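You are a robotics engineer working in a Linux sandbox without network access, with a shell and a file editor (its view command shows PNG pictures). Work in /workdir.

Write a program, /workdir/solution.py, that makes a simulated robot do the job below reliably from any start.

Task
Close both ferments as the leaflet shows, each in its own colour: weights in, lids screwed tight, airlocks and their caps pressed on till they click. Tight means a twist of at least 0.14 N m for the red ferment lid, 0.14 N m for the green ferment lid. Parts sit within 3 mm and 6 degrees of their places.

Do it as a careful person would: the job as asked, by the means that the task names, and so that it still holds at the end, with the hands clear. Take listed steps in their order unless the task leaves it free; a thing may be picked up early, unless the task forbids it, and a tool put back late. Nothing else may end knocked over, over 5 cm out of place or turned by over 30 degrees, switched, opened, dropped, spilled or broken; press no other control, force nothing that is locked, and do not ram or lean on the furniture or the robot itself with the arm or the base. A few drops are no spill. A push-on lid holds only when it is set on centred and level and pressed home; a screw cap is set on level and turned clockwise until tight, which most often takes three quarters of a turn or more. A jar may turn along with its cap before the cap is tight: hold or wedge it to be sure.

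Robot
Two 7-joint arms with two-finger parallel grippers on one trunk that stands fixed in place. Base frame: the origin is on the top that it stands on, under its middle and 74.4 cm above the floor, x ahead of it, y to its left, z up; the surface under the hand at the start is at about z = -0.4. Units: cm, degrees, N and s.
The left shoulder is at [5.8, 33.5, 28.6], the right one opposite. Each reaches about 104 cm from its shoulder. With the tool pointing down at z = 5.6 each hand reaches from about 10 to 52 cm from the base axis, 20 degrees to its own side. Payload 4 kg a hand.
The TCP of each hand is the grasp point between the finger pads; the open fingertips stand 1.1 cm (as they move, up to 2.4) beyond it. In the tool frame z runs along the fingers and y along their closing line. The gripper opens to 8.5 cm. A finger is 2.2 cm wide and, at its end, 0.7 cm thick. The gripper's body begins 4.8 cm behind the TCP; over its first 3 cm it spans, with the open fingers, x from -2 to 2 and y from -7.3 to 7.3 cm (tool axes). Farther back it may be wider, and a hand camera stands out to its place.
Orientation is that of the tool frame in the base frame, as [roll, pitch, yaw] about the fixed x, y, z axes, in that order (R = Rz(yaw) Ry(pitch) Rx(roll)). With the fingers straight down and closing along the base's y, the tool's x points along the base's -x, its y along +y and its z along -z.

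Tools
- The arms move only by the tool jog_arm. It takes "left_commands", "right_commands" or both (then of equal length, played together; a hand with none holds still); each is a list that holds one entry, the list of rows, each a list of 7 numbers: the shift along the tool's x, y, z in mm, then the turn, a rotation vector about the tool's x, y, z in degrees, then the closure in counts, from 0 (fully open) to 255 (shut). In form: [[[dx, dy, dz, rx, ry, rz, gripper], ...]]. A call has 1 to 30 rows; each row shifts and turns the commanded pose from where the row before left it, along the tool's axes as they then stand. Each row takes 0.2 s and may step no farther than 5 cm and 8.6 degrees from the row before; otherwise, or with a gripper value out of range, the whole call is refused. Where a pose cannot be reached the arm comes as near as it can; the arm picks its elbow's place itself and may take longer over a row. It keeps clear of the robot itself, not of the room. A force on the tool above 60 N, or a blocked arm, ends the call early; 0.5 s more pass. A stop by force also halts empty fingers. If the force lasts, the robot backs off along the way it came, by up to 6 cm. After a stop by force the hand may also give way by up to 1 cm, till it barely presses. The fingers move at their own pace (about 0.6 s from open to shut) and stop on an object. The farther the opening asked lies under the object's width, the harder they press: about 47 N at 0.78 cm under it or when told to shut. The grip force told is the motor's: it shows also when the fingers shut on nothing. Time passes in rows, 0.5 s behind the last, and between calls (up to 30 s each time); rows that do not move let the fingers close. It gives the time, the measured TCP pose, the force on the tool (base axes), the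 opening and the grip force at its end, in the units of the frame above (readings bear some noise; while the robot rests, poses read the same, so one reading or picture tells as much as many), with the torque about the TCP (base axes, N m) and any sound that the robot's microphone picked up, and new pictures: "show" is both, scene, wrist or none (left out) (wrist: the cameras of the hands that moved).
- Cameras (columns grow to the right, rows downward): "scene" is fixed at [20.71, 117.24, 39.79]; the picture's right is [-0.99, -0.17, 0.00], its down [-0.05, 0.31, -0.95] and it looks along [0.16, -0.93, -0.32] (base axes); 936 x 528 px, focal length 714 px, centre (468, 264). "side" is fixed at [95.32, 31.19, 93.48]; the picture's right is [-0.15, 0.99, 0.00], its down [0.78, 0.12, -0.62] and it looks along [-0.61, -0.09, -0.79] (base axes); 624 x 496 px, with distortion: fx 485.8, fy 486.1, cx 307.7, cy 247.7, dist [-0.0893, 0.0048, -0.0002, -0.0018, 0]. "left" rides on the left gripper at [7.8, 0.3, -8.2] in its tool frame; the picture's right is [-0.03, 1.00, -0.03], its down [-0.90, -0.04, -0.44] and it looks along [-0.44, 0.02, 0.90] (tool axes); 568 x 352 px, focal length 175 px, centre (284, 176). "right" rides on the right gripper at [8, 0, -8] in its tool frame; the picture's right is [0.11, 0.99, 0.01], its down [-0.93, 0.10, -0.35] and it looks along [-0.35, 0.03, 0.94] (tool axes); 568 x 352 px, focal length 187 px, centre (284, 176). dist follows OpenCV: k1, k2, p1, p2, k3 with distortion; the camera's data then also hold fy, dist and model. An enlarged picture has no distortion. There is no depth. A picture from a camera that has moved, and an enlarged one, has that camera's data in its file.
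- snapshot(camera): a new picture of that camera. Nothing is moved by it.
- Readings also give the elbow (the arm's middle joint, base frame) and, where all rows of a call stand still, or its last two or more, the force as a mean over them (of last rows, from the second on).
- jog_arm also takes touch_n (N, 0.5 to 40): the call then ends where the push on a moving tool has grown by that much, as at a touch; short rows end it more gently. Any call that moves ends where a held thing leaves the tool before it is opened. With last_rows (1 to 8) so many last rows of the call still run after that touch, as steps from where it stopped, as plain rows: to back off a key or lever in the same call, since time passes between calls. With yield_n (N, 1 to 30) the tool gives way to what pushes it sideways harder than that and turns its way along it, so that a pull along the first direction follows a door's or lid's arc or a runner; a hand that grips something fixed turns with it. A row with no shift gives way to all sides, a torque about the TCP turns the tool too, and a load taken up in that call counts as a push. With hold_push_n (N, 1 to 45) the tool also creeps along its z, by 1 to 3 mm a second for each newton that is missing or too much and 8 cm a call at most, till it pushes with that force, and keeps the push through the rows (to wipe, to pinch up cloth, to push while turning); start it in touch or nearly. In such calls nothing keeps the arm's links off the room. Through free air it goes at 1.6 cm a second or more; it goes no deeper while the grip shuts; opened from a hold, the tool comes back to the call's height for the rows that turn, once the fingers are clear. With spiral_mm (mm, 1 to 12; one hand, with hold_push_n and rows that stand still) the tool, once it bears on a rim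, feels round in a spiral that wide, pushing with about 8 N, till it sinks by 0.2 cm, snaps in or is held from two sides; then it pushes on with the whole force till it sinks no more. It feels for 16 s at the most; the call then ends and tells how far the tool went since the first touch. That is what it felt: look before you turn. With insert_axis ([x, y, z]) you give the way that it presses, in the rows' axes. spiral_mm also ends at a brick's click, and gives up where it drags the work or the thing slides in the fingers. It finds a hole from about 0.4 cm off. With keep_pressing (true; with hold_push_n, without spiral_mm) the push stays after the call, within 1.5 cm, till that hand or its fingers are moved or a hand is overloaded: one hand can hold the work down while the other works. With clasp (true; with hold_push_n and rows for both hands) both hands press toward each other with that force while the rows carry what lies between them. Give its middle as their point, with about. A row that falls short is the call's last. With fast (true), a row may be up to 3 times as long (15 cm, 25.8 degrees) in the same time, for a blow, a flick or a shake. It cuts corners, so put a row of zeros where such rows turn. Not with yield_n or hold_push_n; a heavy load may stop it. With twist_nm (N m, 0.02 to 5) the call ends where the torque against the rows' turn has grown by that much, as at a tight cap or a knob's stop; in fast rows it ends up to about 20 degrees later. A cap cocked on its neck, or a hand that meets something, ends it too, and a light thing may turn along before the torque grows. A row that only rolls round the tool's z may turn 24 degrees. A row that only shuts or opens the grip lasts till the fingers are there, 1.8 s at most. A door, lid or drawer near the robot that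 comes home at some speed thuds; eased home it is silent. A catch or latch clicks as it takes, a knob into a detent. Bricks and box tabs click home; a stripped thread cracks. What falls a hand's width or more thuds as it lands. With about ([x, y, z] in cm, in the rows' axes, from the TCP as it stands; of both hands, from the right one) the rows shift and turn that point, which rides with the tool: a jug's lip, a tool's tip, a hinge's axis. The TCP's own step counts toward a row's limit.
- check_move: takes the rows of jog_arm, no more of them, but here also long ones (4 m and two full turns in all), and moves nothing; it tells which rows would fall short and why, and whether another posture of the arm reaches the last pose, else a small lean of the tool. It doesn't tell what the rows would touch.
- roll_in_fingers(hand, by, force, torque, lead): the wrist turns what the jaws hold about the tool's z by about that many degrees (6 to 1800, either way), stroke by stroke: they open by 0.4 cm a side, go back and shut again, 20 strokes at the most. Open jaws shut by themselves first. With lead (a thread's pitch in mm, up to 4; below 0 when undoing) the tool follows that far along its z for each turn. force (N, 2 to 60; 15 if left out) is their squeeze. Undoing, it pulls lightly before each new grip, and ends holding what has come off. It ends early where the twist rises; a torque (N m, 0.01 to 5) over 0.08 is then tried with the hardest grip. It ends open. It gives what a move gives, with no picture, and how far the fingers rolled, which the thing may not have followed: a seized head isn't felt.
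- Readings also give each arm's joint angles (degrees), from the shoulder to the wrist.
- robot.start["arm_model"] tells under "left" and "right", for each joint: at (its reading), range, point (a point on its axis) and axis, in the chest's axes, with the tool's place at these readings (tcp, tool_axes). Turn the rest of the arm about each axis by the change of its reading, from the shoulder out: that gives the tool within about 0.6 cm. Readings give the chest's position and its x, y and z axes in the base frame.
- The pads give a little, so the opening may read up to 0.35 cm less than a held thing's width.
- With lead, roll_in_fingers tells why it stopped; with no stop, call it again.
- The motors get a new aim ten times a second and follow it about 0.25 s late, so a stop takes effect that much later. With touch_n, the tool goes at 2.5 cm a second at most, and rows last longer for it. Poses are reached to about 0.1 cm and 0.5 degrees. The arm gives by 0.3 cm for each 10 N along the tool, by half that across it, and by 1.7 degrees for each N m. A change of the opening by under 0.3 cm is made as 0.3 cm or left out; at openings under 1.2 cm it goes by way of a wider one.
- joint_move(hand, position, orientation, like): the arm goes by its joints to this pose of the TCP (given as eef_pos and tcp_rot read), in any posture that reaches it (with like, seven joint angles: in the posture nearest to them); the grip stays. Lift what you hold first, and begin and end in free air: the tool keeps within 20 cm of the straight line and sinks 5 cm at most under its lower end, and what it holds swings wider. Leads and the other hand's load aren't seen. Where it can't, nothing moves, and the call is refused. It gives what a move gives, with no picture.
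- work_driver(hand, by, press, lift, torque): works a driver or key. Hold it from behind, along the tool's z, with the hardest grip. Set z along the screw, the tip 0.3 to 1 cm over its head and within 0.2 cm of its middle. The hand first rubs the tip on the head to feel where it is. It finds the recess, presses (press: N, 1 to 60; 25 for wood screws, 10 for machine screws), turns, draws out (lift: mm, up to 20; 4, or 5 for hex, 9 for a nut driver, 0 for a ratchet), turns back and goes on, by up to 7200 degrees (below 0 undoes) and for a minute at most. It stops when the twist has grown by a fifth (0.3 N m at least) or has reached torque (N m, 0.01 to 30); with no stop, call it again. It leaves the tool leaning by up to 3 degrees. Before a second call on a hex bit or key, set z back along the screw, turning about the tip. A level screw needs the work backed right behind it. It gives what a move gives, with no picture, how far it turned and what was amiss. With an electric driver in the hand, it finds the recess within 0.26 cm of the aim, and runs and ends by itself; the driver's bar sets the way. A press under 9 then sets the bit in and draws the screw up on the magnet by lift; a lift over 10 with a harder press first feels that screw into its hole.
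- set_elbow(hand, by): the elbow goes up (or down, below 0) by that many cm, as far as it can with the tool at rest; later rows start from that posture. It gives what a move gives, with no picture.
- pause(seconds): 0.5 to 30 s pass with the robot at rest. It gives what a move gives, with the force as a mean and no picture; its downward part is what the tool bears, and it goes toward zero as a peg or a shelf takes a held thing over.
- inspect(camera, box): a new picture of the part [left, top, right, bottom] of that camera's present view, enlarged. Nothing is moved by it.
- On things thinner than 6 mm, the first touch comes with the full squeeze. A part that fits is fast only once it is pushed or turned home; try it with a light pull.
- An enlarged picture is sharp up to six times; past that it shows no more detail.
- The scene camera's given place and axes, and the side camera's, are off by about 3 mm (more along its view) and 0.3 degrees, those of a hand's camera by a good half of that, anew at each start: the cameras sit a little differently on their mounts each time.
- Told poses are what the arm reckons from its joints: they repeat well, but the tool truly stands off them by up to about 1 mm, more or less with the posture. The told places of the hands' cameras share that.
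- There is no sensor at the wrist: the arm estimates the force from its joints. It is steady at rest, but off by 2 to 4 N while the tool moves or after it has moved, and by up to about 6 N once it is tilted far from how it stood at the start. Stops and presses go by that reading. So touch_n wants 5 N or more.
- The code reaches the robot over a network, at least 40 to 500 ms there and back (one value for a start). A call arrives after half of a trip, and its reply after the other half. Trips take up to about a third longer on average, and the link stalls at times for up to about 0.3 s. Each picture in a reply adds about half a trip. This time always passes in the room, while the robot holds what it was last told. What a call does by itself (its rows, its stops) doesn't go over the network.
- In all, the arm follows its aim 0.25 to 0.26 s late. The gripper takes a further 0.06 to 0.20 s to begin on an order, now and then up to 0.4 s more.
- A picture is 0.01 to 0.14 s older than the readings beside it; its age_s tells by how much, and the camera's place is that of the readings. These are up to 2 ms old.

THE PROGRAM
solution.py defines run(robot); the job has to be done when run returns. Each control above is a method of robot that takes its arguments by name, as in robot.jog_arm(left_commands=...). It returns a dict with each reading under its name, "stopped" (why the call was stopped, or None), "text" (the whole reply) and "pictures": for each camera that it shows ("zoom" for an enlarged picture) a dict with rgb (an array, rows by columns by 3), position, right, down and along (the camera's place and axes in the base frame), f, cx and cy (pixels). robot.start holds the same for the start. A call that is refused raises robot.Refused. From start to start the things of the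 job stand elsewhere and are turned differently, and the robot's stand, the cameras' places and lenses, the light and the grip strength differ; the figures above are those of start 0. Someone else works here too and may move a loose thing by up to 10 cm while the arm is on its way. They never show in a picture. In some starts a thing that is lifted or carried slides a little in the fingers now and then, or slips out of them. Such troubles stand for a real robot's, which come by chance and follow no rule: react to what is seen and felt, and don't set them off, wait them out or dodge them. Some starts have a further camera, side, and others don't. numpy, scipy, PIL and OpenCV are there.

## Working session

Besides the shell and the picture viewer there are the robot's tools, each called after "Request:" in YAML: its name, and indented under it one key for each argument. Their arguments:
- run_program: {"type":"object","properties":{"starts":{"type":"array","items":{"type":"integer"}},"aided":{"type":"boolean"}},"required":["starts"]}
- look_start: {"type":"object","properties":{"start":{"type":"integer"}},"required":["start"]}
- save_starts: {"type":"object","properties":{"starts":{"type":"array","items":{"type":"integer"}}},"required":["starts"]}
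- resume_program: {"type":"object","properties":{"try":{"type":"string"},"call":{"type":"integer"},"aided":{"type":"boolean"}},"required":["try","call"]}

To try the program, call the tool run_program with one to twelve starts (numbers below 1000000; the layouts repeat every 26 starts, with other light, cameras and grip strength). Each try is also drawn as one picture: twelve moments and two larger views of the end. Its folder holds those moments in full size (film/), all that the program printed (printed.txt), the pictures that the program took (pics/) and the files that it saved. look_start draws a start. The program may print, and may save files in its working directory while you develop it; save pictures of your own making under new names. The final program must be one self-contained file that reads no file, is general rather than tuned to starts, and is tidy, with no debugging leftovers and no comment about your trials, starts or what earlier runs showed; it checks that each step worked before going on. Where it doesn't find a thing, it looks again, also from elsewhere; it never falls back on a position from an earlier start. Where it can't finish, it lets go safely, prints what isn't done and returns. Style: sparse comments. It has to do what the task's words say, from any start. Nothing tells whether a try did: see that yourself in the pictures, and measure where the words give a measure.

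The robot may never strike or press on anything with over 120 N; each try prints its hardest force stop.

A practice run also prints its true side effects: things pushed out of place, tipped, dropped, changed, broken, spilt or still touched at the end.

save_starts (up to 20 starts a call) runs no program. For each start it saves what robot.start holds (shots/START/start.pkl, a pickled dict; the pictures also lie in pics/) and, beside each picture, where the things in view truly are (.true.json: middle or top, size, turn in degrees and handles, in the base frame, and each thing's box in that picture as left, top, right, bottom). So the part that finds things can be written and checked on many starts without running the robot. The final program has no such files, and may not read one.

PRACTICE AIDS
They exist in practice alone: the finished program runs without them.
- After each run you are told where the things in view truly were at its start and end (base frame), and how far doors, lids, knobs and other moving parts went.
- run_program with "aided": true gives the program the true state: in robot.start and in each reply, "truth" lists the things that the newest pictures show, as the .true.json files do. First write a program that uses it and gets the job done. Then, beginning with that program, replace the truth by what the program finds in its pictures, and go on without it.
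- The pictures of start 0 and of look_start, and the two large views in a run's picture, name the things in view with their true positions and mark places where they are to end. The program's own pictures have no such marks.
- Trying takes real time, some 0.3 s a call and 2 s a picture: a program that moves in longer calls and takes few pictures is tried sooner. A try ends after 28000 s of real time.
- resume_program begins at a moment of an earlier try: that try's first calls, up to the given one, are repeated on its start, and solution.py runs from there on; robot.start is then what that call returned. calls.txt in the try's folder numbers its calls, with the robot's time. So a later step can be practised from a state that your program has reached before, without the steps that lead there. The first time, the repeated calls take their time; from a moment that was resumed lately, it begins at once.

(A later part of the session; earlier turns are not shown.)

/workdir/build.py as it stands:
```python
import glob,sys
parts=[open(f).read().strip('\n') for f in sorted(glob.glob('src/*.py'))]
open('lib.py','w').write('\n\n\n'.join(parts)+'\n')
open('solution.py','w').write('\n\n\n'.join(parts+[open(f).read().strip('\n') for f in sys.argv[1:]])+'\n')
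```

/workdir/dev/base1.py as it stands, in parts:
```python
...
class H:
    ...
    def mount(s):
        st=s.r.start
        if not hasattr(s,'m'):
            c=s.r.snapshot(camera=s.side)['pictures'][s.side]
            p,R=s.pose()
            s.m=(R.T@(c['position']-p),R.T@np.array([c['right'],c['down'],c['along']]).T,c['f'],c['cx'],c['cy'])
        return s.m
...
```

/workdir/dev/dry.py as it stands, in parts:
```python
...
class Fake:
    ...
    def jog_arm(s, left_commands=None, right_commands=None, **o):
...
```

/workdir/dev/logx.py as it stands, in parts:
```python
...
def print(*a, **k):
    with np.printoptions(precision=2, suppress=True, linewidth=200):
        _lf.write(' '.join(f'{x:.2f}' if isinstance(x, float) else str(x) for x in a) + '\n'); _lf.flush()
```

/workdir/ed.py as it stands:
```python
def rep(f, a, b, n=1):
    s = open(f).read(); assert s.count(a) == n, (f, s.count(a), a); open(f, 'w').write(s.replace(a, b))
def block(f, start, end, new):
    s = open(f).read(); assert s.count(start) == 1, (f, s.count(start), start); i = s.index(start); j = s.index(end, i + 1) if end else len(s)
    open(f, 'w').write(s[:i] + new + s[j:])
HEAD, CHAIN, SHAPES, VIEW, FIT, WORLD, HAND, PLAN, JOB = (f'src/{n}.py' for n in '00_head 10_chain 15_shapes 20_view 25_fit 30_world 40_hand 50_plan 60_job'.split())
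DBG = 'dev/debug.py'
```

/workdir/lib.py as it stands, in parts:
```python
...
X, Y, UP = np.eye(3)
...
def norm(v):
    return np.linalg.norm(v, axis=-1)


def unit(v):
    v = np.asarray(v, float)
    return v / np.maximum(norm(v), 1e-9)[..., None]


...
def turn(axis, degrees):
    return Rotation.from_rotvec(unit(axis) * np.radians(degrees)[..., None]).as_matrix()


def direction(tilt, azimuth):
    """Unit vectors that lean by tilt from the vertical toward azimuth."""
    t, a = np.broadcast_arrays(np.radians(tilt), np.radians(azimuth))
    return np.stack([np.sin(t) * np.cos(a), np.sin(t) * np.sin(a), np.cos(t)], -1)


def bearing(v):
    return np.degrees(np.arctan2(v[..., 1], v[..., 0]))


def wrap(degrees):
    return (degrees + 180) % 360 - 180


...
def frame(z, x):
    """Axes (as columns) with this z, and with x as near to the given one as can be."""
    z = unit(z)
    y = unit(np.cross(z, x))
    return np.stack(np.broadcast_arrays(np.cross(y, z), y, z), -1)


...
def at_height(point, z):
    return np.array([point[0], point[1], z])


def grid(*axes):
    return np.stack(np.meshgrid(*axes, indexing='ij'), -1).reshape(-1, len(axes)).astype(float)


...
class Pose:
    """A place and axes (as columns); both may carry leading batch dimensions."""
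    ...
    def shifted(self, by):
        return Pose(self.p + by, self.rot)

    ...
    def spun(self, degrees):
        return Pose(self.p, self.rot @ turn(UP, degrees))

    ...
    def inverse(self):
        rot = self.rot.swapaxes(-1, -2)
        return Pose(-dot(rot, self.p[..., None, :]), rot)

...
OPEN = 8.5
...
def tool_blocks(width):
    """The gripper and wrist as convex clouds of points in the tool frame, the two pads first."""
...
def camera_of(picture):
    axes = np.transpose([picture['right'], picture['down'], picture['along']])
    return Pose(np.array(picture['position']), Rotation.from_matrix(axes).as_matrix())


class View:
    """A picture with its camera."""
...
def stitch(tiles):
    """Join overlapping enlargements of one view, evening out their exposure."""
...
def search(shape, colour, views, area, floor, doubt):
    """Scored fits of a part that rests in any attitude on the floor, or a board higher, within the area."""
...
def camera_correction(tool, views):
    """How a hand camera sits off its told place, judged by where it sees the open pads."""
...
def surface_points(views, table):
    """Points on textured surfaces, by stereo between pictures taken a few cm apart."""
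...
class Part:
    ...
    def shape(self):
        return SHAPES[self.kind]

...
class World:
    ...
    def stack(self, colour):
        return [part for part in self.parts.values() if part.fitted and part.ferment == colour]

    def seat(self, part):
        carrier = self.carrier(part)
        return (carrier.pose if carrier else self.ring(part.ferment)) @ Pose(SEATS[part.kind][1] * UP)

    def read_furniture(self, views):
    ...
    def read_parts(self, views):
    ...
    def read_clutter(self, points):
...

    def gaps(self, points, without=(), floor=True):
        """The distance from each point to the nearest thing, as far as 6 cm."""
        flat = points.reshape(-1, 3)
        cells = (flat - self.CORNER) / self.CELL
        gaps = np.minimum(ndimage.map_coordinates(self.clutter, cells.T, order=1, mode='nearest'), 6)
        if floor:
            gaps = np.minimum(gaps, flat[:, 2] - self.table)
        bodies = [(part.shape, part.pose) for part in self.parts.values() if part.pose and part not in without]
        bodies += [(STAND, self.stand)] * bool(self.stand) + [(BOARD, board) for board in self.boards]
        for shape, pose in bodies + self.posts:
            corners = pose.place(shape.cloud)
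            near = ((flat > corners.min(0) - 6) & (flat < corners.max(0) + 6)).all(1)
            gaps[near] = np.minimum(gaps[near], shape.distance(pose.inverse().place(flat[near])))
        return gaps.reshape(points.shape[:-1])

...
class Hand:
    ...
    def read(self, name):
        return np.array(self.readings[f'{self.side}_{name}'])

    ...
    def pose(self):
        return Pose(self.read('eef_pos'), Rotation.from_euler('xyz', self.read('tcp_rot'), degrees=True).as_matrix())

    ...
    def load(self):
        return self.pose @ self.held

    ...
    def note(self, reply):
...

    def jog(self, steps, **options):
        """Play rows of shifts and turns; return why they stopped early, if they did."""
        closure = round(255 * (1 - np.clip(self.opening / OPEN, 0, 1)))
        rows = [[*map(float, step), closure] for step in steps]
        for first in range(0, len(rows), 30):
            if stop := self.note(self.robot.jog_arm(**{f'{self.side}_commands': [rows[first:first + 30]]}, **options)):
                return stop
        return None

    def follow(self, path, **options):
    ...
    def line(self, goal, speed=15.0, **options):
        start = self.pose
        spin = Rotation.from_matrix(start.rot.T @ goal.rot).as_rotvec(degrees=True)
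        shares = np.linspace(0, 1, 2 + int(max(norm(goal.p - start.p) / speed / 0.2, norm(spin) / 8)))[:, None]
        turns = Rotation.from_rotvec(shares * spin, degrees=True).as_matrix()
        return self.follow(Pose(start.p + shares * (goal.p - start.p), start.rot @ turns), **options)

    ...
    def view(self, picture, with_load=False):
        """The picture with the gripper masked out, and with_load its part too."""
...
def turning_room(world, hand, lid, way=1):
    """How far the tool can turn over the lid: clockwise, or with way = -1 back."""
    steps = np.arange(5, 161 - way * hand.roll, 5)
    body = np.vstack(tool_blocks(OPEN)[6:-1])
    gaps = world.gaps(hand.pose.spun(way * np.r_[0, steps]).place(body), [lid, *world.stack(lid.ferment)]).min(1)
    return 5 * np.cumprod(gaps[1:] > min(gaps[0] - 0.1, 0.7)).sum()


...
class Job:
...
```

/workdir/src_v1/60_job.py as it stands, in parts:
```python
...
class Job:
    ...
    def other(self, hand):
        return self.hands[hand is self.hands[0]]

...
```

View /workdir/tmp/a.png

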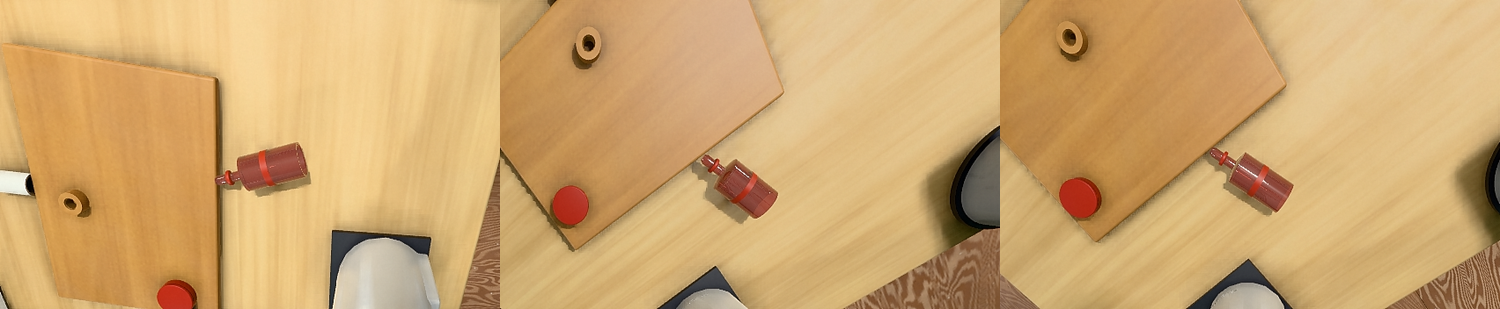

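```bash
cd /workdir && cat > dev/frompics.py <<'E'
import sys,json,glob,pickle
from lib import *
from PIL import Image
np.set_printoptions(precision=2,suppress=True,linewidth=200)
def pic(f):
    d=json.load(open(f[:-4]+'.json')); d['rgb']=np.array(Image.open(f).convert('RGB')); return d
def survey_of(run, start):
    fs=sorted(glob.glob(f'runs/{run}/pics/*.png')); fs=[f for f in fs if '/000_' not in f]
    class R: pass
    r=R(); r.start=start; j=Job(r); it=iter(fs); pans=[]; triples=[]
    def at(h,p):
        t=camera_of(p)@h.mount.inverse(); j.readings[h.side+'_eef_pos']=t.p; j.readings[h.side+'_tcp_rot']=Rotation.from_matrix(t.rot).as_euler('xyz',degrees=True); return p
    for h in j.hands:
        pads=[at(h,pic(next(it))) for _ in range(2)]
        c,m=camera_correction(h.pose,[View(p) for p in pads]); h.correction=c
        for _ in range(3):
            pans.append(h.view(stitch([at(h,pic(next(it))) for _ in range(4)])))
            triples.append([h.view(at(h,pic(next(it)))) for _ in range(3)])
    return j,pans,triples
E
cat > tmp/t.py <<'E'
import sys; sys.path.insert(0,'dev')
from frompics import *
start=pickle.load(open('runs/040_start203/first.pkl','rb'))
j,pans,tr=survey_of('039_start203',start); w=j.world
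w.read_furniture(pans); w.read_parts(pans)
pts=[surface_points(t,w.table) for t in tr]
w.read_clutter(np.vstack(pts))
for p in w.parts.values(): print(p,p.pose and (p.middle,p.pose.axis))
print([b.p for b in w.boards])
pickle.dump((w,pts),open('tmp/w203.pkl','wb'))
import matplotlib; matplotlib.use('Agg'); import matplotlib.pyplot as plt
tops=(w.clutter<=0).sum(2)*w.CELL-3
f,a=plt.subplots(2,1,figsize=(12,12)); a[0].imshow(tops,extent=(-95,-95+272*.7,-10,88),origin='lower',vmin=0,vmax=30)
P=np.vstack(pts); P=P[P[:,2]>w.table+1]; a[1].scatter(P[:,1],P[:,0],c=P[:,2],s=1,vmin=0,vmax=30); a[1].set_xlim(-95,95); a[1].set_ylim(-10,88); plt.tight_layout(); plt.savefig('tmp/a.png',dpi=80)
E
time ./py tmp/t.py
```

```text
red ferment's jar (array([28.08, 17.36,  6.34]), array([-0.,  0.,  1.]))
green ferment's jar (array([ 32.94, -54.73,   6.29]), array([ 0.  , -0.02,  1.  ]))
red ferment's weight (array([35.93, 32.83,  2.02]), array([ 0.06, -0.  ,  1.  ]))
green ferment's weight (array([ 23.77, -53.55,   2.01]), array([-0.01, -0.  ,  1.  ]))
red ferment's lid (array([31.41, 26.12,  1.76]), array([0.01, 0.  , 1.  ]))
green ferment's lid (array([ 25.24, -44.66,   1.64]), array([ 0.01, -0.  ,  1.  ]))
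red ferment's airlock (array([18.39, 22.35,  0.98]), array([-0.95, -0.31,  0.01]))
green ferment's airlock (array([ 41.58, -37.51,   1.71]), array([ 0.88, -0.43, -0.22]))
red ferment's bell (array([42.71, 25.43,  0.51]), array([ 1.  , -0.05,  0.04]))
green ferment's bell (array([ 35.61, -38.28,   2.49]), array([ 0., -0.,  1.]))
red ferment's cap (array([27.94, 36.69,  1.5 ]), array([ 0.01, -0.01,  1.  ]))
green ferment's cap (array([ 30.25, -33.88,   1.42]), array([-0.01,  0.01,  1.  ]))
[array([31.77, 26.71, -0.43]), array([ 29.5 , -46.  ,  -0.43])]Traceback (most recent call last):
  File "/workdir/tmp/t.py", line 11, in <module>
    import matplotlib; matplotlib.use('Agg'); import matplotlib.pyplot as plt
    ^^^^^^^^^^^^^^^^^
ModuleNotFoundError: No module named 'matplotlib'

real	1m5.784s
user	1m7.468s
sys	0m2.716s
```

View /workdir/tmp/a.png

```text
The path /workdir/tmp/a.png does not exist. Please provide a valid path.
```

```bash
cd /workdir && cat >> dev/frompics.py <<'E'
def draw(w,pts,out):
    tops=(w.clutter<=0).sum(2)*w.CELL-3
    a=cv2.resize(cv2.applyColorMap(np.uint8(np.clip(tops/30*255,0,255)),cv2.COLORMAP_JET),None,fx=4,fy=4,interpolation=cv2.INTER_NEAREST)
    b=np.zeros_like(a); P=np.vstack(pts); P=P[P[:,2]>w.table+1]; P=P[P[:,2].argsort()]
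    c=np.rint((P-w.CORNER)/w.CELL*4).astype(int); ok=(c[:,0]>=0)&(c[:,0]<a.shape[0])&(c[:,1]>=0)&(c[:,1]<a.shape[1])
    b[c[ok,0],c[ok,1]]=cv2.applyColorMap(np.uint8(np.clip(P[ok,2]/30*255,0,255)),cv2.COLORMAP_JET)[:,0]
    cv2.imwrite(out,np.vstack([a[::-1,::-1],b[::-1,::-1]]))
E
cat > tmp/t.py <<'E'
import sys; sys.path.insert(0,'dev')
from frompics import *
w,pts=pickle.load(open('tmp/w203.pkl','rb')); draw(w,pts,'tmp/a.png')
for i,P in enumerate(pts):
    Q=P[(norm(P[:,:2]-[18.4,22.3])<12)&(P[:,2]>1)]; Q=Q[w.gaps(Q,floor=False)<9]
    print(i,len(Q),np.histogram(Q[:,2],np.arange(0,33,3))[0])
E
./py tmp/t.py
```

```text
0 23 [ 0  0 17  6  0  0  0  0  0  0]
1 433 [237  24  60 103   8   0   0   1   0   0]
2 176 [150   0  23   3   0   0   0   0   0   0]
3 398 [212  74  98  14   0   0   0   0   0   0]
4 657 [273 177 103 102   2   0   0   0   0   0]
5 336 [119  28 169  20   0   0   0   0   0   0]
```

View /workdir/tmp/a.png

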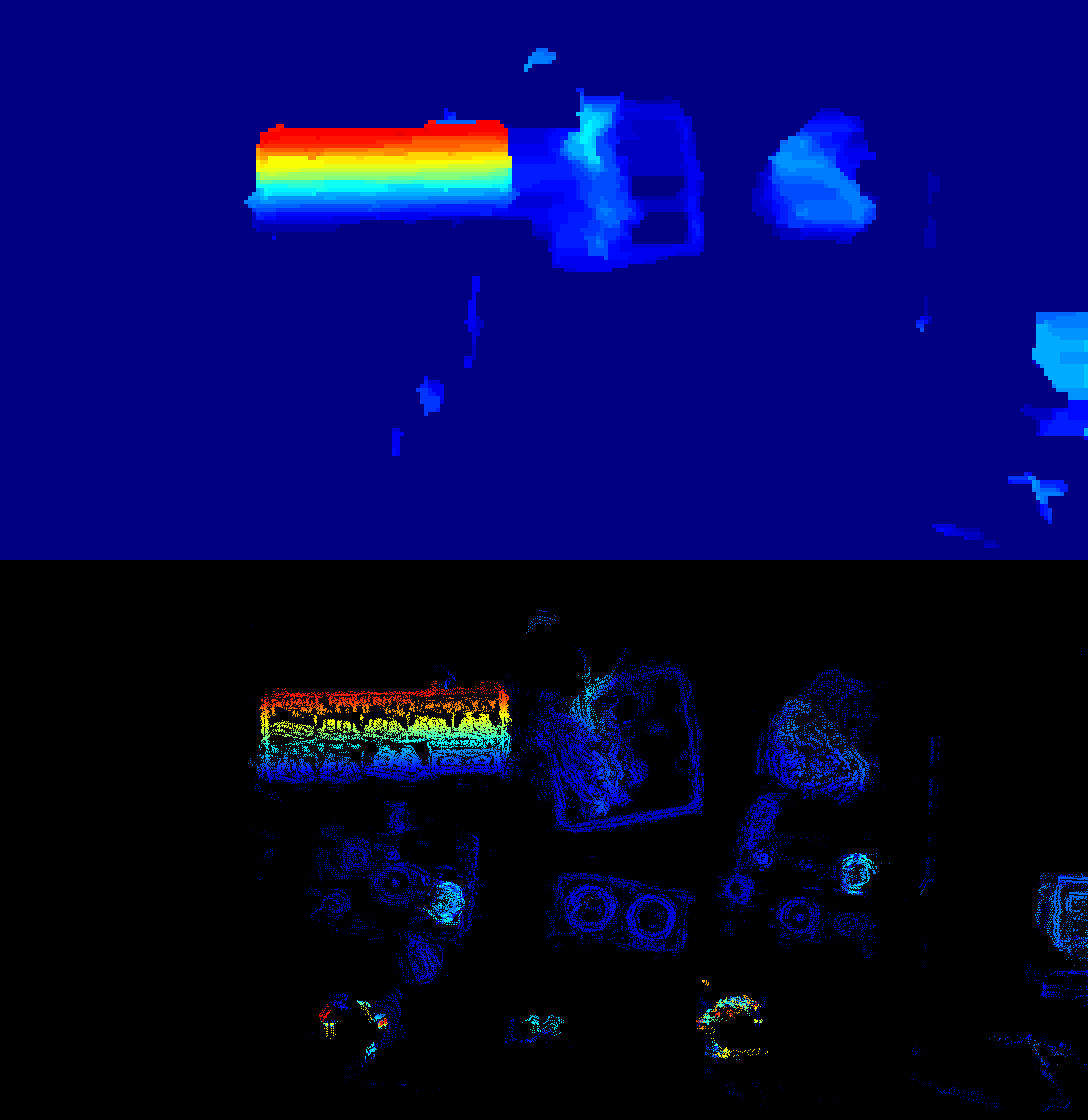

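```bash
cd /workdir && ls -d runs/03[2349]_* | wc -l; ls runs/032_start100/pics | head -3; ls shots | tr '\n' ' '; cat runs/039_start203/pics/000_left.json; cat > tmp/t.py <<'E'
import sys; sys.path.insert(0,'dev')
from frompics import *
w,pts=pickle.load(open('tmp/w203.pkl','rb'))
for i,P in enumerate(pts):
    Q=P[(P[:,0]>8)&(P[:,0]<45)&(abs(P[:,1])<65)]
    print(i,len(Q),np.histogram(Q[:,2]-w.table,np.arange(-3,5,.5))[0])
E
./py tmp/t.py; df -h . | tail -1
```

```text
34
000_left.json
000_left.png
000_right.json
0 1 10 11 117 12 13 14 15 16 17 18 19 2 26 27 28 29 3 30 31 32 33 34 35 36 37 38 39 4 40 41 42 43 44 45 5 6 7 8 9 {"position": [37.07, 8.62, 38.93], "right": [-0.0706, 0.997, -0.0328], "down": [0.8772, 0.0777, 0.4739], "along": [0.4749, 0.0047, -0.88], "f": 153.5, "cx": 284.0, "cy": 176.0, "age_s": 0.03}0 2559 [  0   4  14  49  82 277 376 228 211 229 274 170  84  32  13]
1 4963 [  0   0   1  19 202 546 541 627 453 525 557 459 245  33   9]
2 4016 [  0   0   3  26  65 332 576 496 502 504 521 496 312  70  18]
3 3948 [  0   0   2  21  71 397 402 331 498 468 389 441 258 114  55]
4 6362 [  0   0   0  13 148 627 648 375 383 367 612 774 514 324 231]
5 4512 [  0   5   3  11 143 575 362 602 660 598 396 224 240  96  59]
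/dev/vda        252G   12G   70G  14% /
```

Request:
save_starts:
  starts: [100,101,102,103,104,105,106,107,108,109,110,111,112,113,114,115,116]

```text
shots/100: start.pkl, pics/000_scene.true.json, pics/000_right.true.json, pics/000_left.true.json, pics/000_side.true.json
shots/101: start.pkl, pics/000_scene.true.json, pics/000_right.true.json, pics/000_left.true.json, pics/000_side.true.json
shots/102: start.pkl, pics/000_scene.true.json, pics/000_right.true.json, pics/000_left.true.json, pics/000_side.true.json
shots/103: start.pkl, pics/000_scene.true.json, pics/000_right.true.json, pics/000_left.true.json, pics/000_side.true.json
shots/104: start.pkl, pics/000_scene.true.json, pics/000_right.true.json, pics/000_left.true.json, pics/000_side.true.json
shots/105: start.pkl, pics/000_scene.true.json, pics/000_right.true.json, pics/000_left.true.json, pics/000_side.true.json
shots/106: start.pkl, pics/000_scene.true.json, pics/000_right.true.json, pics/000_left.true.json, pics/000_side.true.json
shots/107: start.pkl, pics/000_scene.true.json, pics/000_right.true.json, pics/000_left.true.json, pics/000_side.true.json
shots/108: start.pkl, pics/000_scene.true.json, pics/000_right.true.json, pics/000_left.true.json, pics/000_side.true.json
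shots/109: start.pkl, pics/000_scene.true.json, pics/000_right.true.json, pics/000_left.true.json, pics/000_side.true.json
shots/110: start.pkl, pics/000_scene.true.json, pics/000_right.true.json, pics/000_left.true.json, pics/000_side.true.json
shots/111: start.pkl, pics/000_scene.true.json, pics/000_right.true.json, pics/000_left.true.json, pics/000_side.true.json
shots/112: start.pkl, pics/000_scene.true.json, pics/000_right.true.json, pics/000_left.true.json, pics/000_side.true.json
shots/113: start.pkl, pics/000_scene.true.json, pics/000_right.true.json, pics/000_left.true.json, pics/000_side.true.json
shots/114: start.pkl, pics/000_scene.true.json, pics/000_right.true.json, pics/000_left.true.json, pics/000_side.true.json
shots/115: start.pkl, pics/000_scene.true.json, pics/000_right.true.json, pics/000_left.true.json, pics/000_side.true.json
shots/116: start.pkl, pics/000_scene.true.json, pics/000_right.true.json, pics/000_left.true.json, pics/000_side.true.json
```

Request:
save_starts:
  starts: [118,119,120,121,122,123,124,125,200,201,202,203,204,205,206,221]

```text
shots/118: start.pkl, pics/000_scene.true.json, pics/000_right.true.json, pics/000_left.true.json, pics/000_side.true.json
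shots/119: start.pkl, pics/000_scene.true.json, pics/000_right.true.json, pics/000_left.true.json, pics/000_side.true.json
shots/120: start.pkl, pics/000_scene.true.json, pics/000_right.true.json, pics/000_left.true.json, pics/000_side.true.json
shots/121: start.pkl, pics/000_scene.true.json, pics/000_right.true.json, pics/000_left.true.json, pics/000_side.true.json
shots/122: start.pkl, pics/000_scene.true.json, pics/000_right.true.json, pics/000_left.true.json, pics/000_side.true.json
shots/123: start.pkl, pics/000_scene.true.json, pics/000_right.true.json, pics/000_left.true.json, pics/000_side.true.json
shots/124: start.pkl, pics/000_scene.true.json, pics/000_right.true.json, pics/000_left.true.json, pics/000_side.true.json
shots/125: start.pkl, pics/000_scene.true.json, pics/000_right.true.json, pics/000_left.true.json, pics/000_side.true.json
shots/200: start.pkl, pics/000_scene.true.json, pics/000_right.true.json, pics/000_left.true.json, pics/000_side.true.json
shots/201: start.pkl, pics/000_scene.true.json, pics/000_right.true.json, pics/000_left.true.json, pics/000_side.true.json
shots/202: start.pkl, pics/000_scene.true.json, pics/000_right.true.json, pics/000_left.true.json, pics/000_side.true.json
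shots/203: start.pkl, pics/000_scene.true.json, pics/000_right.true.json, pics/000_left.true.json, pics/000_side.true.json
shots/204: start.pkl, pics/000_scene.true.json, pics/000_right.true.json, pics/000_left.true.json, pics/000_side.true.json
shots/205: start.pkl, pics/000_scene.true.json, pics/000_right.true.json, pics/000_left.true.json, pics/000_side.true.json
shots/206: start.pkl, pics/000_scene.true.json, pics/000_right.true.json, pics/000_left.true.json, pics/000_side.true.json
shots/221: start.pkl, pics/000_scene.true.json, pics/000_right.true.json, pics/000_left.true.json, pics/000_side.true.json
```

```bash
cd /workdir && mkdir -p data/sv && cat > tmp/sv.py <<'E'
import os; os.environ['OPENBLAS_NUM_THREADS']='1'
import sys; sys.path.insert(0,'dev')
from frompics import *
cv2.setNumThreads(1)
for d in sorted(glob.glob('runs/03[2349]_*'))[int(sys.argv[1])::2]:
    s=d.split('start')[1]
    j,pans,tr=survey_of(d[5:],pickle.load(open(f'shots/{s}/start.pkl','rb'))); w=j.world
    w.read_furniture(pans); w.read_parts(pans); w.clutter=None
    pickle.dump((w,[surface_points(t,w.table) for t in tr],[t[0].eye for t in tr]),open(f'data/sv/{s}.pkl','wb')); print(s,flush=True)
E
./py -c pass; cp lib.py tmp/lib_keep.py; (PYTHONPATH=$PYTHONPATH:/workdir nohup python3 tmp/sv.py 0 > tmp/sv0.txt 2>&1 &); (PYTHONPATH=$PYTHONPATH:/workdir nohup python3 tmp/sv.py 1 > tmp/sv1.txt 2>&1 &); sleep 120; cat tmp/sv0.txt tmp/sv1.txt
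```

```text
100
101
```

```bash
cd /workdir && cat > dev/probe2.py <<'E'
def run(robot):
    import pickle
    first = pickle.load(open('/workdir/runs/040_start205/first.pkl', 'rb')); now = robot.start
    class R: start = first
    j = Job(R); j.readings.update(now); j.robot = robot
    for h in j.hands: h.robot = robot
    L, H = j.hands; H.opening = 7.5
    H.line(H.pose.shifted(12 * UP)); H.line(H.pose.shifted(np.array([8, -8, 0.])))
    def probe(tag):
        print('==', tag, L.read('joint angles'))
        axis = at_height(L.chain.shoulder, 0); out = unit(np.array([16.9, 23, 0]) - axis)
        for z, w in ((13, 7.5), (13, 3.7), (16, 7.5), (22, 3.7)):
            res = []
            for yaw in range(0, 360, 30):
                rot = frame(-UP, turn(UP, yaw) @ -out)
                ds = np.arange(24, 9.9, -.5)
                path = Pose(np.vstack([H.pose.p, H.pose.p, axis + z * UP + ds[:, None] * out]), np.concatenate([[H.pose.rot], [rot] * (1 + len(ds))]))
                st = path[:-1].inverse() @ path[1:]
                rows = np.c_[10 * st.p, Rotation.from_matrix(st.rot).as_rotvec(degrees=True), [round(255 * (1 - w / 8.5))] * len(st.p)].tolist()
                t = robot.check_move(right_commands=[rows])['text']
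                m = re.search(r'rows? (\d+)', t)
                if yaw in (0, 90) and z == 13 and w > 7 and tag == 0: print(t[:400])
                res.append(float(ds[max(int(m.group(1)) - 2, 0)]) if m and 'meet' in t else 0)
            print(z, w, res)
    probe(0)
    for b in (90, 110, 130, 45):
        place = L.chain.shoulder + 40 * direction(90, b) + 11 * UP
        goal = Pose(place, frame(-UP, place - L.chain.shoulder)); L.line(goal); probe(b)
E
python3 build.py dev/probe2.py; cat tmp/sv0.txt tmp/sv1.txt | wc -l
```

```text
8
```

Request:
resume_program:
  try: "040_start205"
  call: 327

```text
start 205: the program ran to its end; ended at 563 s after 246 calls; force stops 0; side effects: none; picture: runs/043_start205/film.png
truly, at the start (base frame, cm): ferment stand middle [18.6, 17.7, 0.8], turned -71.0 degrees; chilli jar middle [19.8, 52.1, 6.1], turned 6.0 degrees; pickle weight middle [8.4, 52.6, 1.8], turned -167.0 degrees; airlock bell middle [12.5, 58.6, 2.3], turned 33.0 degrees; gherkin jar middle [37.4, -14.5, 6.1], turned -83.0 degrees; pickle weight middle [28.5, -16.9, 1.8], turned -77.0 degrees; airlock bell middle [40.8, -4.6, 1.1], turned 128.0 degrees; red ferment lid middle [10.4, 65.9, 1.4], turned 170.0 degrees; red airlock middle [20.1, 65.9, 2.0], turned -17.0 degrees; red airlock cap middle [15.9, 74.7, 1.0], turned -21.0 degrees; green ferment lid middle [26.4, -8.2, 1.4], turned -77.0 degrees; green airlock middle [35.4, -6.1, 4.6], turned -77.0 degrees; green airlock cap middle [23.3, 0.3, 1.0], turned 62.0 degrees; ferment leaflet middle [39.6, 70.5, 12.4], turned -77.0 degrees; butter muslin middle [44.7, 36.4, 2.4], its own corners [[31.5, 37.9, 3.1], [41.0, 28.5, -0.4], [46.4, 25.0, 1.2], [44.5, 37.0, 5.7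]], 28% lying open; gherkin board middle [30.9, -7.6, 0.4], turned -77.0 degrees
truly, at the end (base frame, cm): ferment stand middle [18.6, 17.7, 0.8], turned -71.0 degrees; chilli jar middle [17.2, 23.2, 6.4], turned -84.0 degrees; pickle weight middle [17.0, 23.2, 9.9], turned 117.0 degrees; airlock bell middle [12.5, 58.6, 2.3], turned 33.0 degrees; gherkin jar middle [20.6, 12.6, 6.4], turned -66.0 degrees; pickle weight middle [20.4, 12.6, 9.9], turned -104.0 degrees; airlock bell middle [40.8, -4.6, 1.1], turned 128.0 degrees; red ferment lid middle [17.2, 23.2, 12.1], turned 133.0 degrees; red airlock middle [20.1, 65.5, 2.0], turned -94.0 degrees; red airlock cap middle [15.9, 74.7, 1.0], turned -21.0 degrees; green ferment lid middle [26.4, -8.2, 1.4], turned -77.0 degrees; green airlock middle [35.4, -6.1, 4.6], turned -77.0 degrees; green airlock cap middle [23.3, 0.3, 1.0], turned 62.0 degrees; ferment leaflet middle [39.6, 70.5, 12.4], turned -77.0 degrees; gherkin board middle [30.9, -7.6, 0.4], turned -77.0 degrees; enamel tray middle [43.0, 33.0, 0.4], turned -86.0 degrees
== 0 [-70.9  12.5   3.   75.2  -0.9  92.    1.3]
right hand would fall short: row 20, 21, 22, 23, 24, 25, 26, 27, 28, 29, 30 (row 20: the arm would meet the other arm; short by 0.8 cm and 0.0 degrees; no clear posture reaches the last pose from here; it does with the tool turned by [20.0, 22.0, 0.0] degrees about the base axes)
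right hand would fall short: row 26, 27, 28, 29, 30 (row 26: the arm would meet the robot's body; short by 0.6 cm and 0.0 degrees; no clear posture reaches the last pose from here)
13 7.5 [15.0, 14.5, 11.5, 12.0, 11.0, 11.0, 11.0, 11.0, 11.5, 12.0, 12.5, 14.5]
13 3.7 [15.0, 14.5, 11.5, 12.0, 11.0, 11.0, 11.0, 11.0, 11.5, 12.0, 12.5, 14.5]
16 7.5 [15.5, 14.5, 11.5, 12.5, 11.5, 11.5, 11.5, 11.0, 11.5, 12.5, 12.5, 14.5]
22 3.7 [15.0, 12.5, 12.5, 13.0, 12.0, 11.5, 11.5, 11.0, 12.5, 13.0, 12.0, 13.5]
== 90 [-81.3  11.6  12.   77.3  -2.7  91.5   3. ]
13 7.5 [15.0, 14.0, 11.5, 12.0, 11.0, 11.0, 11.0, 10.5, 11.5, 12.0, 12.5, 14.0]
13 3.7 [15.0, 14.0, 11.5, 12.0, 11.0, 11.0, 11.0, 10.5, 11.5, 12.0, 12.5, 14.0]
16 7.5 [15.5, 14.0, 11.5, 12.5, 11.0, 11.0, 11.0, 11.0, 11.5, 12.5, 12.5, 14.0]
22 3.7 [15.0, 12.0, 12.5, 13.0, 11.5, 11.5, 11.5, 11.0, 12.5, 13.0, 11.5, 13.5]
== 110 [-93.1  11.8  22.3  77.4  -4.5  91.6   4.9]
13 7.5 [15.0, 14.0, 11.5, 12.0, 11.0, 10.5, 10.5, 10.5, 11.5, 12.0, 12.5, 14.0]
13 3.7 [15.0, 14.0, 11.5, 12.0, 11.0, 10.5, 10.5, 10.5, 11.5, 12.0, 12.5, 14.0]
16 7.5 [15.0, 13.5, 11.5, 12.0, 11.0, 11.0, 11.0, 10.5, 11.5, 12.0, 12.5, 14.0]
22 3.7 [14.5, 11.0, 12.0, 12.5, 11.0, 11.0, 11.0, 10.5, 12.0, 12.5, 11.0, 13.5]
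== 130 [-107.9   12.    28.9   77.8   -5.5   91.7    6. ]
13 7.5 [15.0, 13.5, 11.5, 12.0, 11.0, 10.5, 10.5, 10.0, 11.5, 12.0, 12.0, 13.5]
13 3.7 [15.0, 13.5, 11.5, 12.0, 11.0, 10.5, 10.5, 10.0, 11.5, 12.0, 12.0, 13.5]
16 7.5 [15.0, 13.5, 11.5, 12.0, 11.0, 10.5, 10.5, 10.0, 11.5, 12.0, 12.0, 13.5]
22 3.7 [14.5, 11.0, 12.0, 12.5, 10.5, 11.0, 10.5, 10.0, 12.0, 12.5, 10.5, 13.0]
== 45 [-57.2  12.6 -15.8  76.4   3.6  91.5  -3.3]
13 7.5 [15.0, 14.5, 12.0, 12.0, 11.0, 11.0, 11.0, 11.0, 11.5, 12.0, 12.5, 14.5]
13 3.7 [15.0, 14.5, 12.0, 12.0, 11.0, 11.0, 11.0, 11.0, 11.5, 12.0, 12.5, 14.5]
16 7.5 [15.5, 14.5, 12.0, 12.5, 11.5, 11.5, 11.5, 11.5, 11.5, 12.5, 12.5, 14.5]
22 3.7 [15.0, 13.0, 12.5, 13.0, 12.0, 11.5, 11.5, 11.5, 12.5, 13.0, 12.0, 13.5]
```

```bash
cd /workdir && cp tmp/solution_v6.py solution.py; cat > dev/st.py <<'E'
import sys,pickle,gzip,lib
from lib import *
np.set_printoptions(precision=2,suppress=True,linewidth=200)
def _rich(o):
    if isinstance(o, (list, tuple)): return type(o)(map(_rich, o))
    if isinstance(o, np.ndarray) and o.dtype == np.float16: return np.float32(o)
    if isinstance(o, dict):
        d = {k: _rich(v) for k, v in o.items()}
        if '__cls' not in d: return d
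        r = object.__new__(vars(lib)[d.pop('__cls')]); vars(r).update(d); return r
    return o
def recs(run):
    f=open(f'runs/{run}/rec.pkl','rb'); R=[]
    while True:
        try: R.append(pickle.load(f))
        except Exception: return R
def state(run,n):
    d=_rich(pickle.load(gzip.open(f'runs/{run}/state_{n}.pkl')))
    class R: start=pickle.load(open(f'runs/{run}/first.pkl','rb'))
    j=Job(R); j.readings.update(d['readings']); j.world=d['world']
    for h,g in zip(j.hands,d['hands']): vars(h).update(vars(g))
    return j
E
cat > tmp/t.py <<'E'
import sys; sys.path.insert(0,'dev')
from st import *
j=state('040_start205',254); R=recs('040_start205'); w=j.world; h=j.hands[1]; lid=w.parts['red','lid']
for n in (304,308,309,317,318,326,327):
    j.readings.update(R[n][2]); body=np.vstack(tool_blocks(OPEN)[6:-1])
    print(n,h.read('joint angles'),'cam-post',round(float(wrap(bearing(h.pose.rot[:,0])-bearing(h.other.chain.shoulder-h.pose.p)))),turning_room(w,h,lid),turning_room(w,h,lid,-1),w.gaps(h.pose.spun(-np.arange(0,200,15)).place(body),[lid,*w.stack('red')]).min(1))
E
PYTHONPATH=$PYTHONPATH:/workdir python3 tmp/t.py
```

```text
304 [ 77.7  44.1  -2.7  74.4   2.9  60.9 -61.9] cam-post -119 95 80 [ 1.67  1.11  1.29  1.16  1.91  1.66 -0.64 -1.88 -1.53 -1.73 -0.11  2.3   1.67  1.11]
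308 [  90.8   43.5   22.2   69.9  -14.9   70.4 -144.6] cam-post 147 15 100 [ 2.11  1.76  2.11  1.82  1.88  2.61  1.56  0.58  0.59  0.45  1.06  2.31 -0.17 -1.95]
309 [ 54.1  55.9 -60.5  67.7  47.3  81.7 -84.6] cam-post -113 75 0 [ 0.87  0.48  0.52  0.75  1.9   0.75 -1.39 -2.15 -2.06 -1.66  0.33  2.12  0.87  0.48]
317 [  59.6   48.2  -40.1   69.4   29.8   72.5 -149.4] cam-post 172 10 80 [ 2.28  2.35  2.15  2.64  2.27  1.02  0.65  0.68  0.91  2.06  0.98 -1.11 -1.82 -1.75]
318 [ 50.2  61.6 -73.9  68.9  57.5  86.7 -84.8] cam-post -108 75 0 [ 0.82  0.79  0.67  1.24  2.62  0.2  -1.54 -1.56 -1.82 -0.76  1.46  1.81  0.82  0.79]
326 [  54.4   52.7  -54.4   69.9   41.6   76.6 -151.9] cam-post 177 5 145 [ 2.58  2.3   2.35  3.06  1.86  0.89  0.87  0.75  1.33  2.68  0.23 -1.48 -1.47 -1.74]
327 [ 49.5  65.2 -80.6  69.3  63.4  90.6 -17.4] cam-post -38 140 0 [ 0.95 -1.1  -1.74 -1.7  -1.23  0.75  2.31  1.09  0.75  0.76  1.02  2.19  2.81  2.24]
```

```bash
cd /workdir && cat tmp/sv0.txt tmp/sv1.txt | wc -l; cat dev/cfg.py; cat py e; cat > tmp/e.py <<'E'
from ed import *
rep(HAND,'''    def jog(self, steps, **options):
        """Play rows of shifts and turns; return why they stopped early, if they did."""
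        closure = round(255 * (1 - np.clip(self.opening / OPEN, 0, 1)))
        rows = [[*map(float, step), closure] for step in steps]
        for first in range(0, len(rows), 30):
            if stop := self.note(self.robot.jog_arm(**{f'{self.side}_commands': [rows[first:first + 30]]}, **options)):
                return stop
        return None
''','''    def commands(self, steps):
        closure = round(255 * (1 - np.clip(self.opening / OPEN, 0, 1)))
        return {f'{self.side}_commands': [[[*map(float, step), closure] for step in steps]]}

    def playable(self, steps):
        """How many of these rows the arm can play before its joints or the robot itself are in the way."""
        short = re.search(r'fall short: rows? (\\d+)', self.robot.check_move(**self.commands(steps))['text'])
        return int(short[1]) - 1 if short else len(steps)

    def jog(self, steps, **options):
        """Play rows of shifts and turns; return why they stopped early, if they did."""
        for first in range(0, len(steps), 30):
            if stop := self.note(self.robot.jog_arm(**self.commands(steps[first:first + 30]), **options)):
                return stop
        return None
''')
rep(PLAN,'''    gaps = world.gaps(hand.pose.spun(way * np.r_[0, steps]).place(body), [lid, *world.stack(lid.ferment)]).min(1)
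    return 5 * np.cumprod(gaps[1:] > min(gaps[0] - 0.1, 0.7)).sum()
''','''    swept = hand.pose.spun(way * np.r_[0, steps]).place(body)
    gaps = world.gaps(swept, [lid, *world.stack(lid.ferment)], posts=False).min(1)
    room = 5 * np.cumprod(gaps[1:] > min(gaps[0] - 0.1, 0.7)).sum()
    down = [0, 0, 10 * (hand.pose.p - world.seat(lid).at(3))[2], 0, 0, 0]
    turns = hand.playable([down] + [[0, 0, 0, 0, 0, 15 * way]] * (room // 15 + 2)) - 1
    return np.clip(15 * turns - 10, 0, room)
''')
rep(WORLD,'def gaps(self, points, without=(), floor=True):','def gaps(self, points, without=(), floor=True, posts=True):')
rep(WORLD,'for shape, pose in bodies + self.posts:','for shape, pose in bodies + self.posts * posts:')
E
./e
```

```text
34
FLIPSTART=('start19',); FLIPS=[('red','cap'),('red','lid'),('red','weight'),('green','cap'),('green','lid'),('green','bell')]
#!/bin/bash
cd /workdir; rm -f tmp/a.png; python3 -c "
import glob
open('lib.py','w').write('\n\n\n'.join(open(f).read().strip('\n') for f in sorted(glob.glob('src/*.py')))+'\n')"
PYTHONPATH=$PYTHONPATH:/workdir exec python3 "$@"
#!/bin/bash
cd /workdir; PYTHONPATH=. python3 tmp/e.py && ./py dev/lint.py
unused: [] long: [] lines 1987
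```

```bash
cd /workdir && cat > tmp/t.py <<'E'
import sys; sys.path.insert(0,'dev')
from frompics import *
ims=[]
for f in sorted(glob.glob('data/sv/*.pkl')):
    w,pts,eyes=pickle.load(open(f,'rb')); w.clutter=np.zeros(w.SIZE,np.float32)
    w.read_clutter(pts if len(sys.argv)>1 else np.vstack(pts))
    tops=(w.clutter<=0).sum(2)*w.CELL-3
    a=cv2.applyColorMap(np.uint8(np.clip(40+tops/30*215,0,255)),cv2.COLORMAP_JET); a[tops<0]=255
    cells=grid(np.arange(140),np.arange(272),[0])*w.CELL+w.CORNER; cells[:,2]=w.table+.8; w.clutter[:]=50
    a[(w.gaps(cells,floor=False).reshape(140,272)<0)&(tops<0)]=200
    a=a[::-1,::-1].copy(); cv2.putText(a,f[8:11],(2,12),0,.4,(0,0,0)); a[0]=a[:,0]=0; ims.append(a)
ims+=[ims[0]*0]*(35-len(ims))
cv2.imwrite('tmp/a.png',np.vstack([np.hstack(ims[i:i+5]) for i in range(0,35,5)]))
E
./py tmp/t.py
```

```text
(no output)
```

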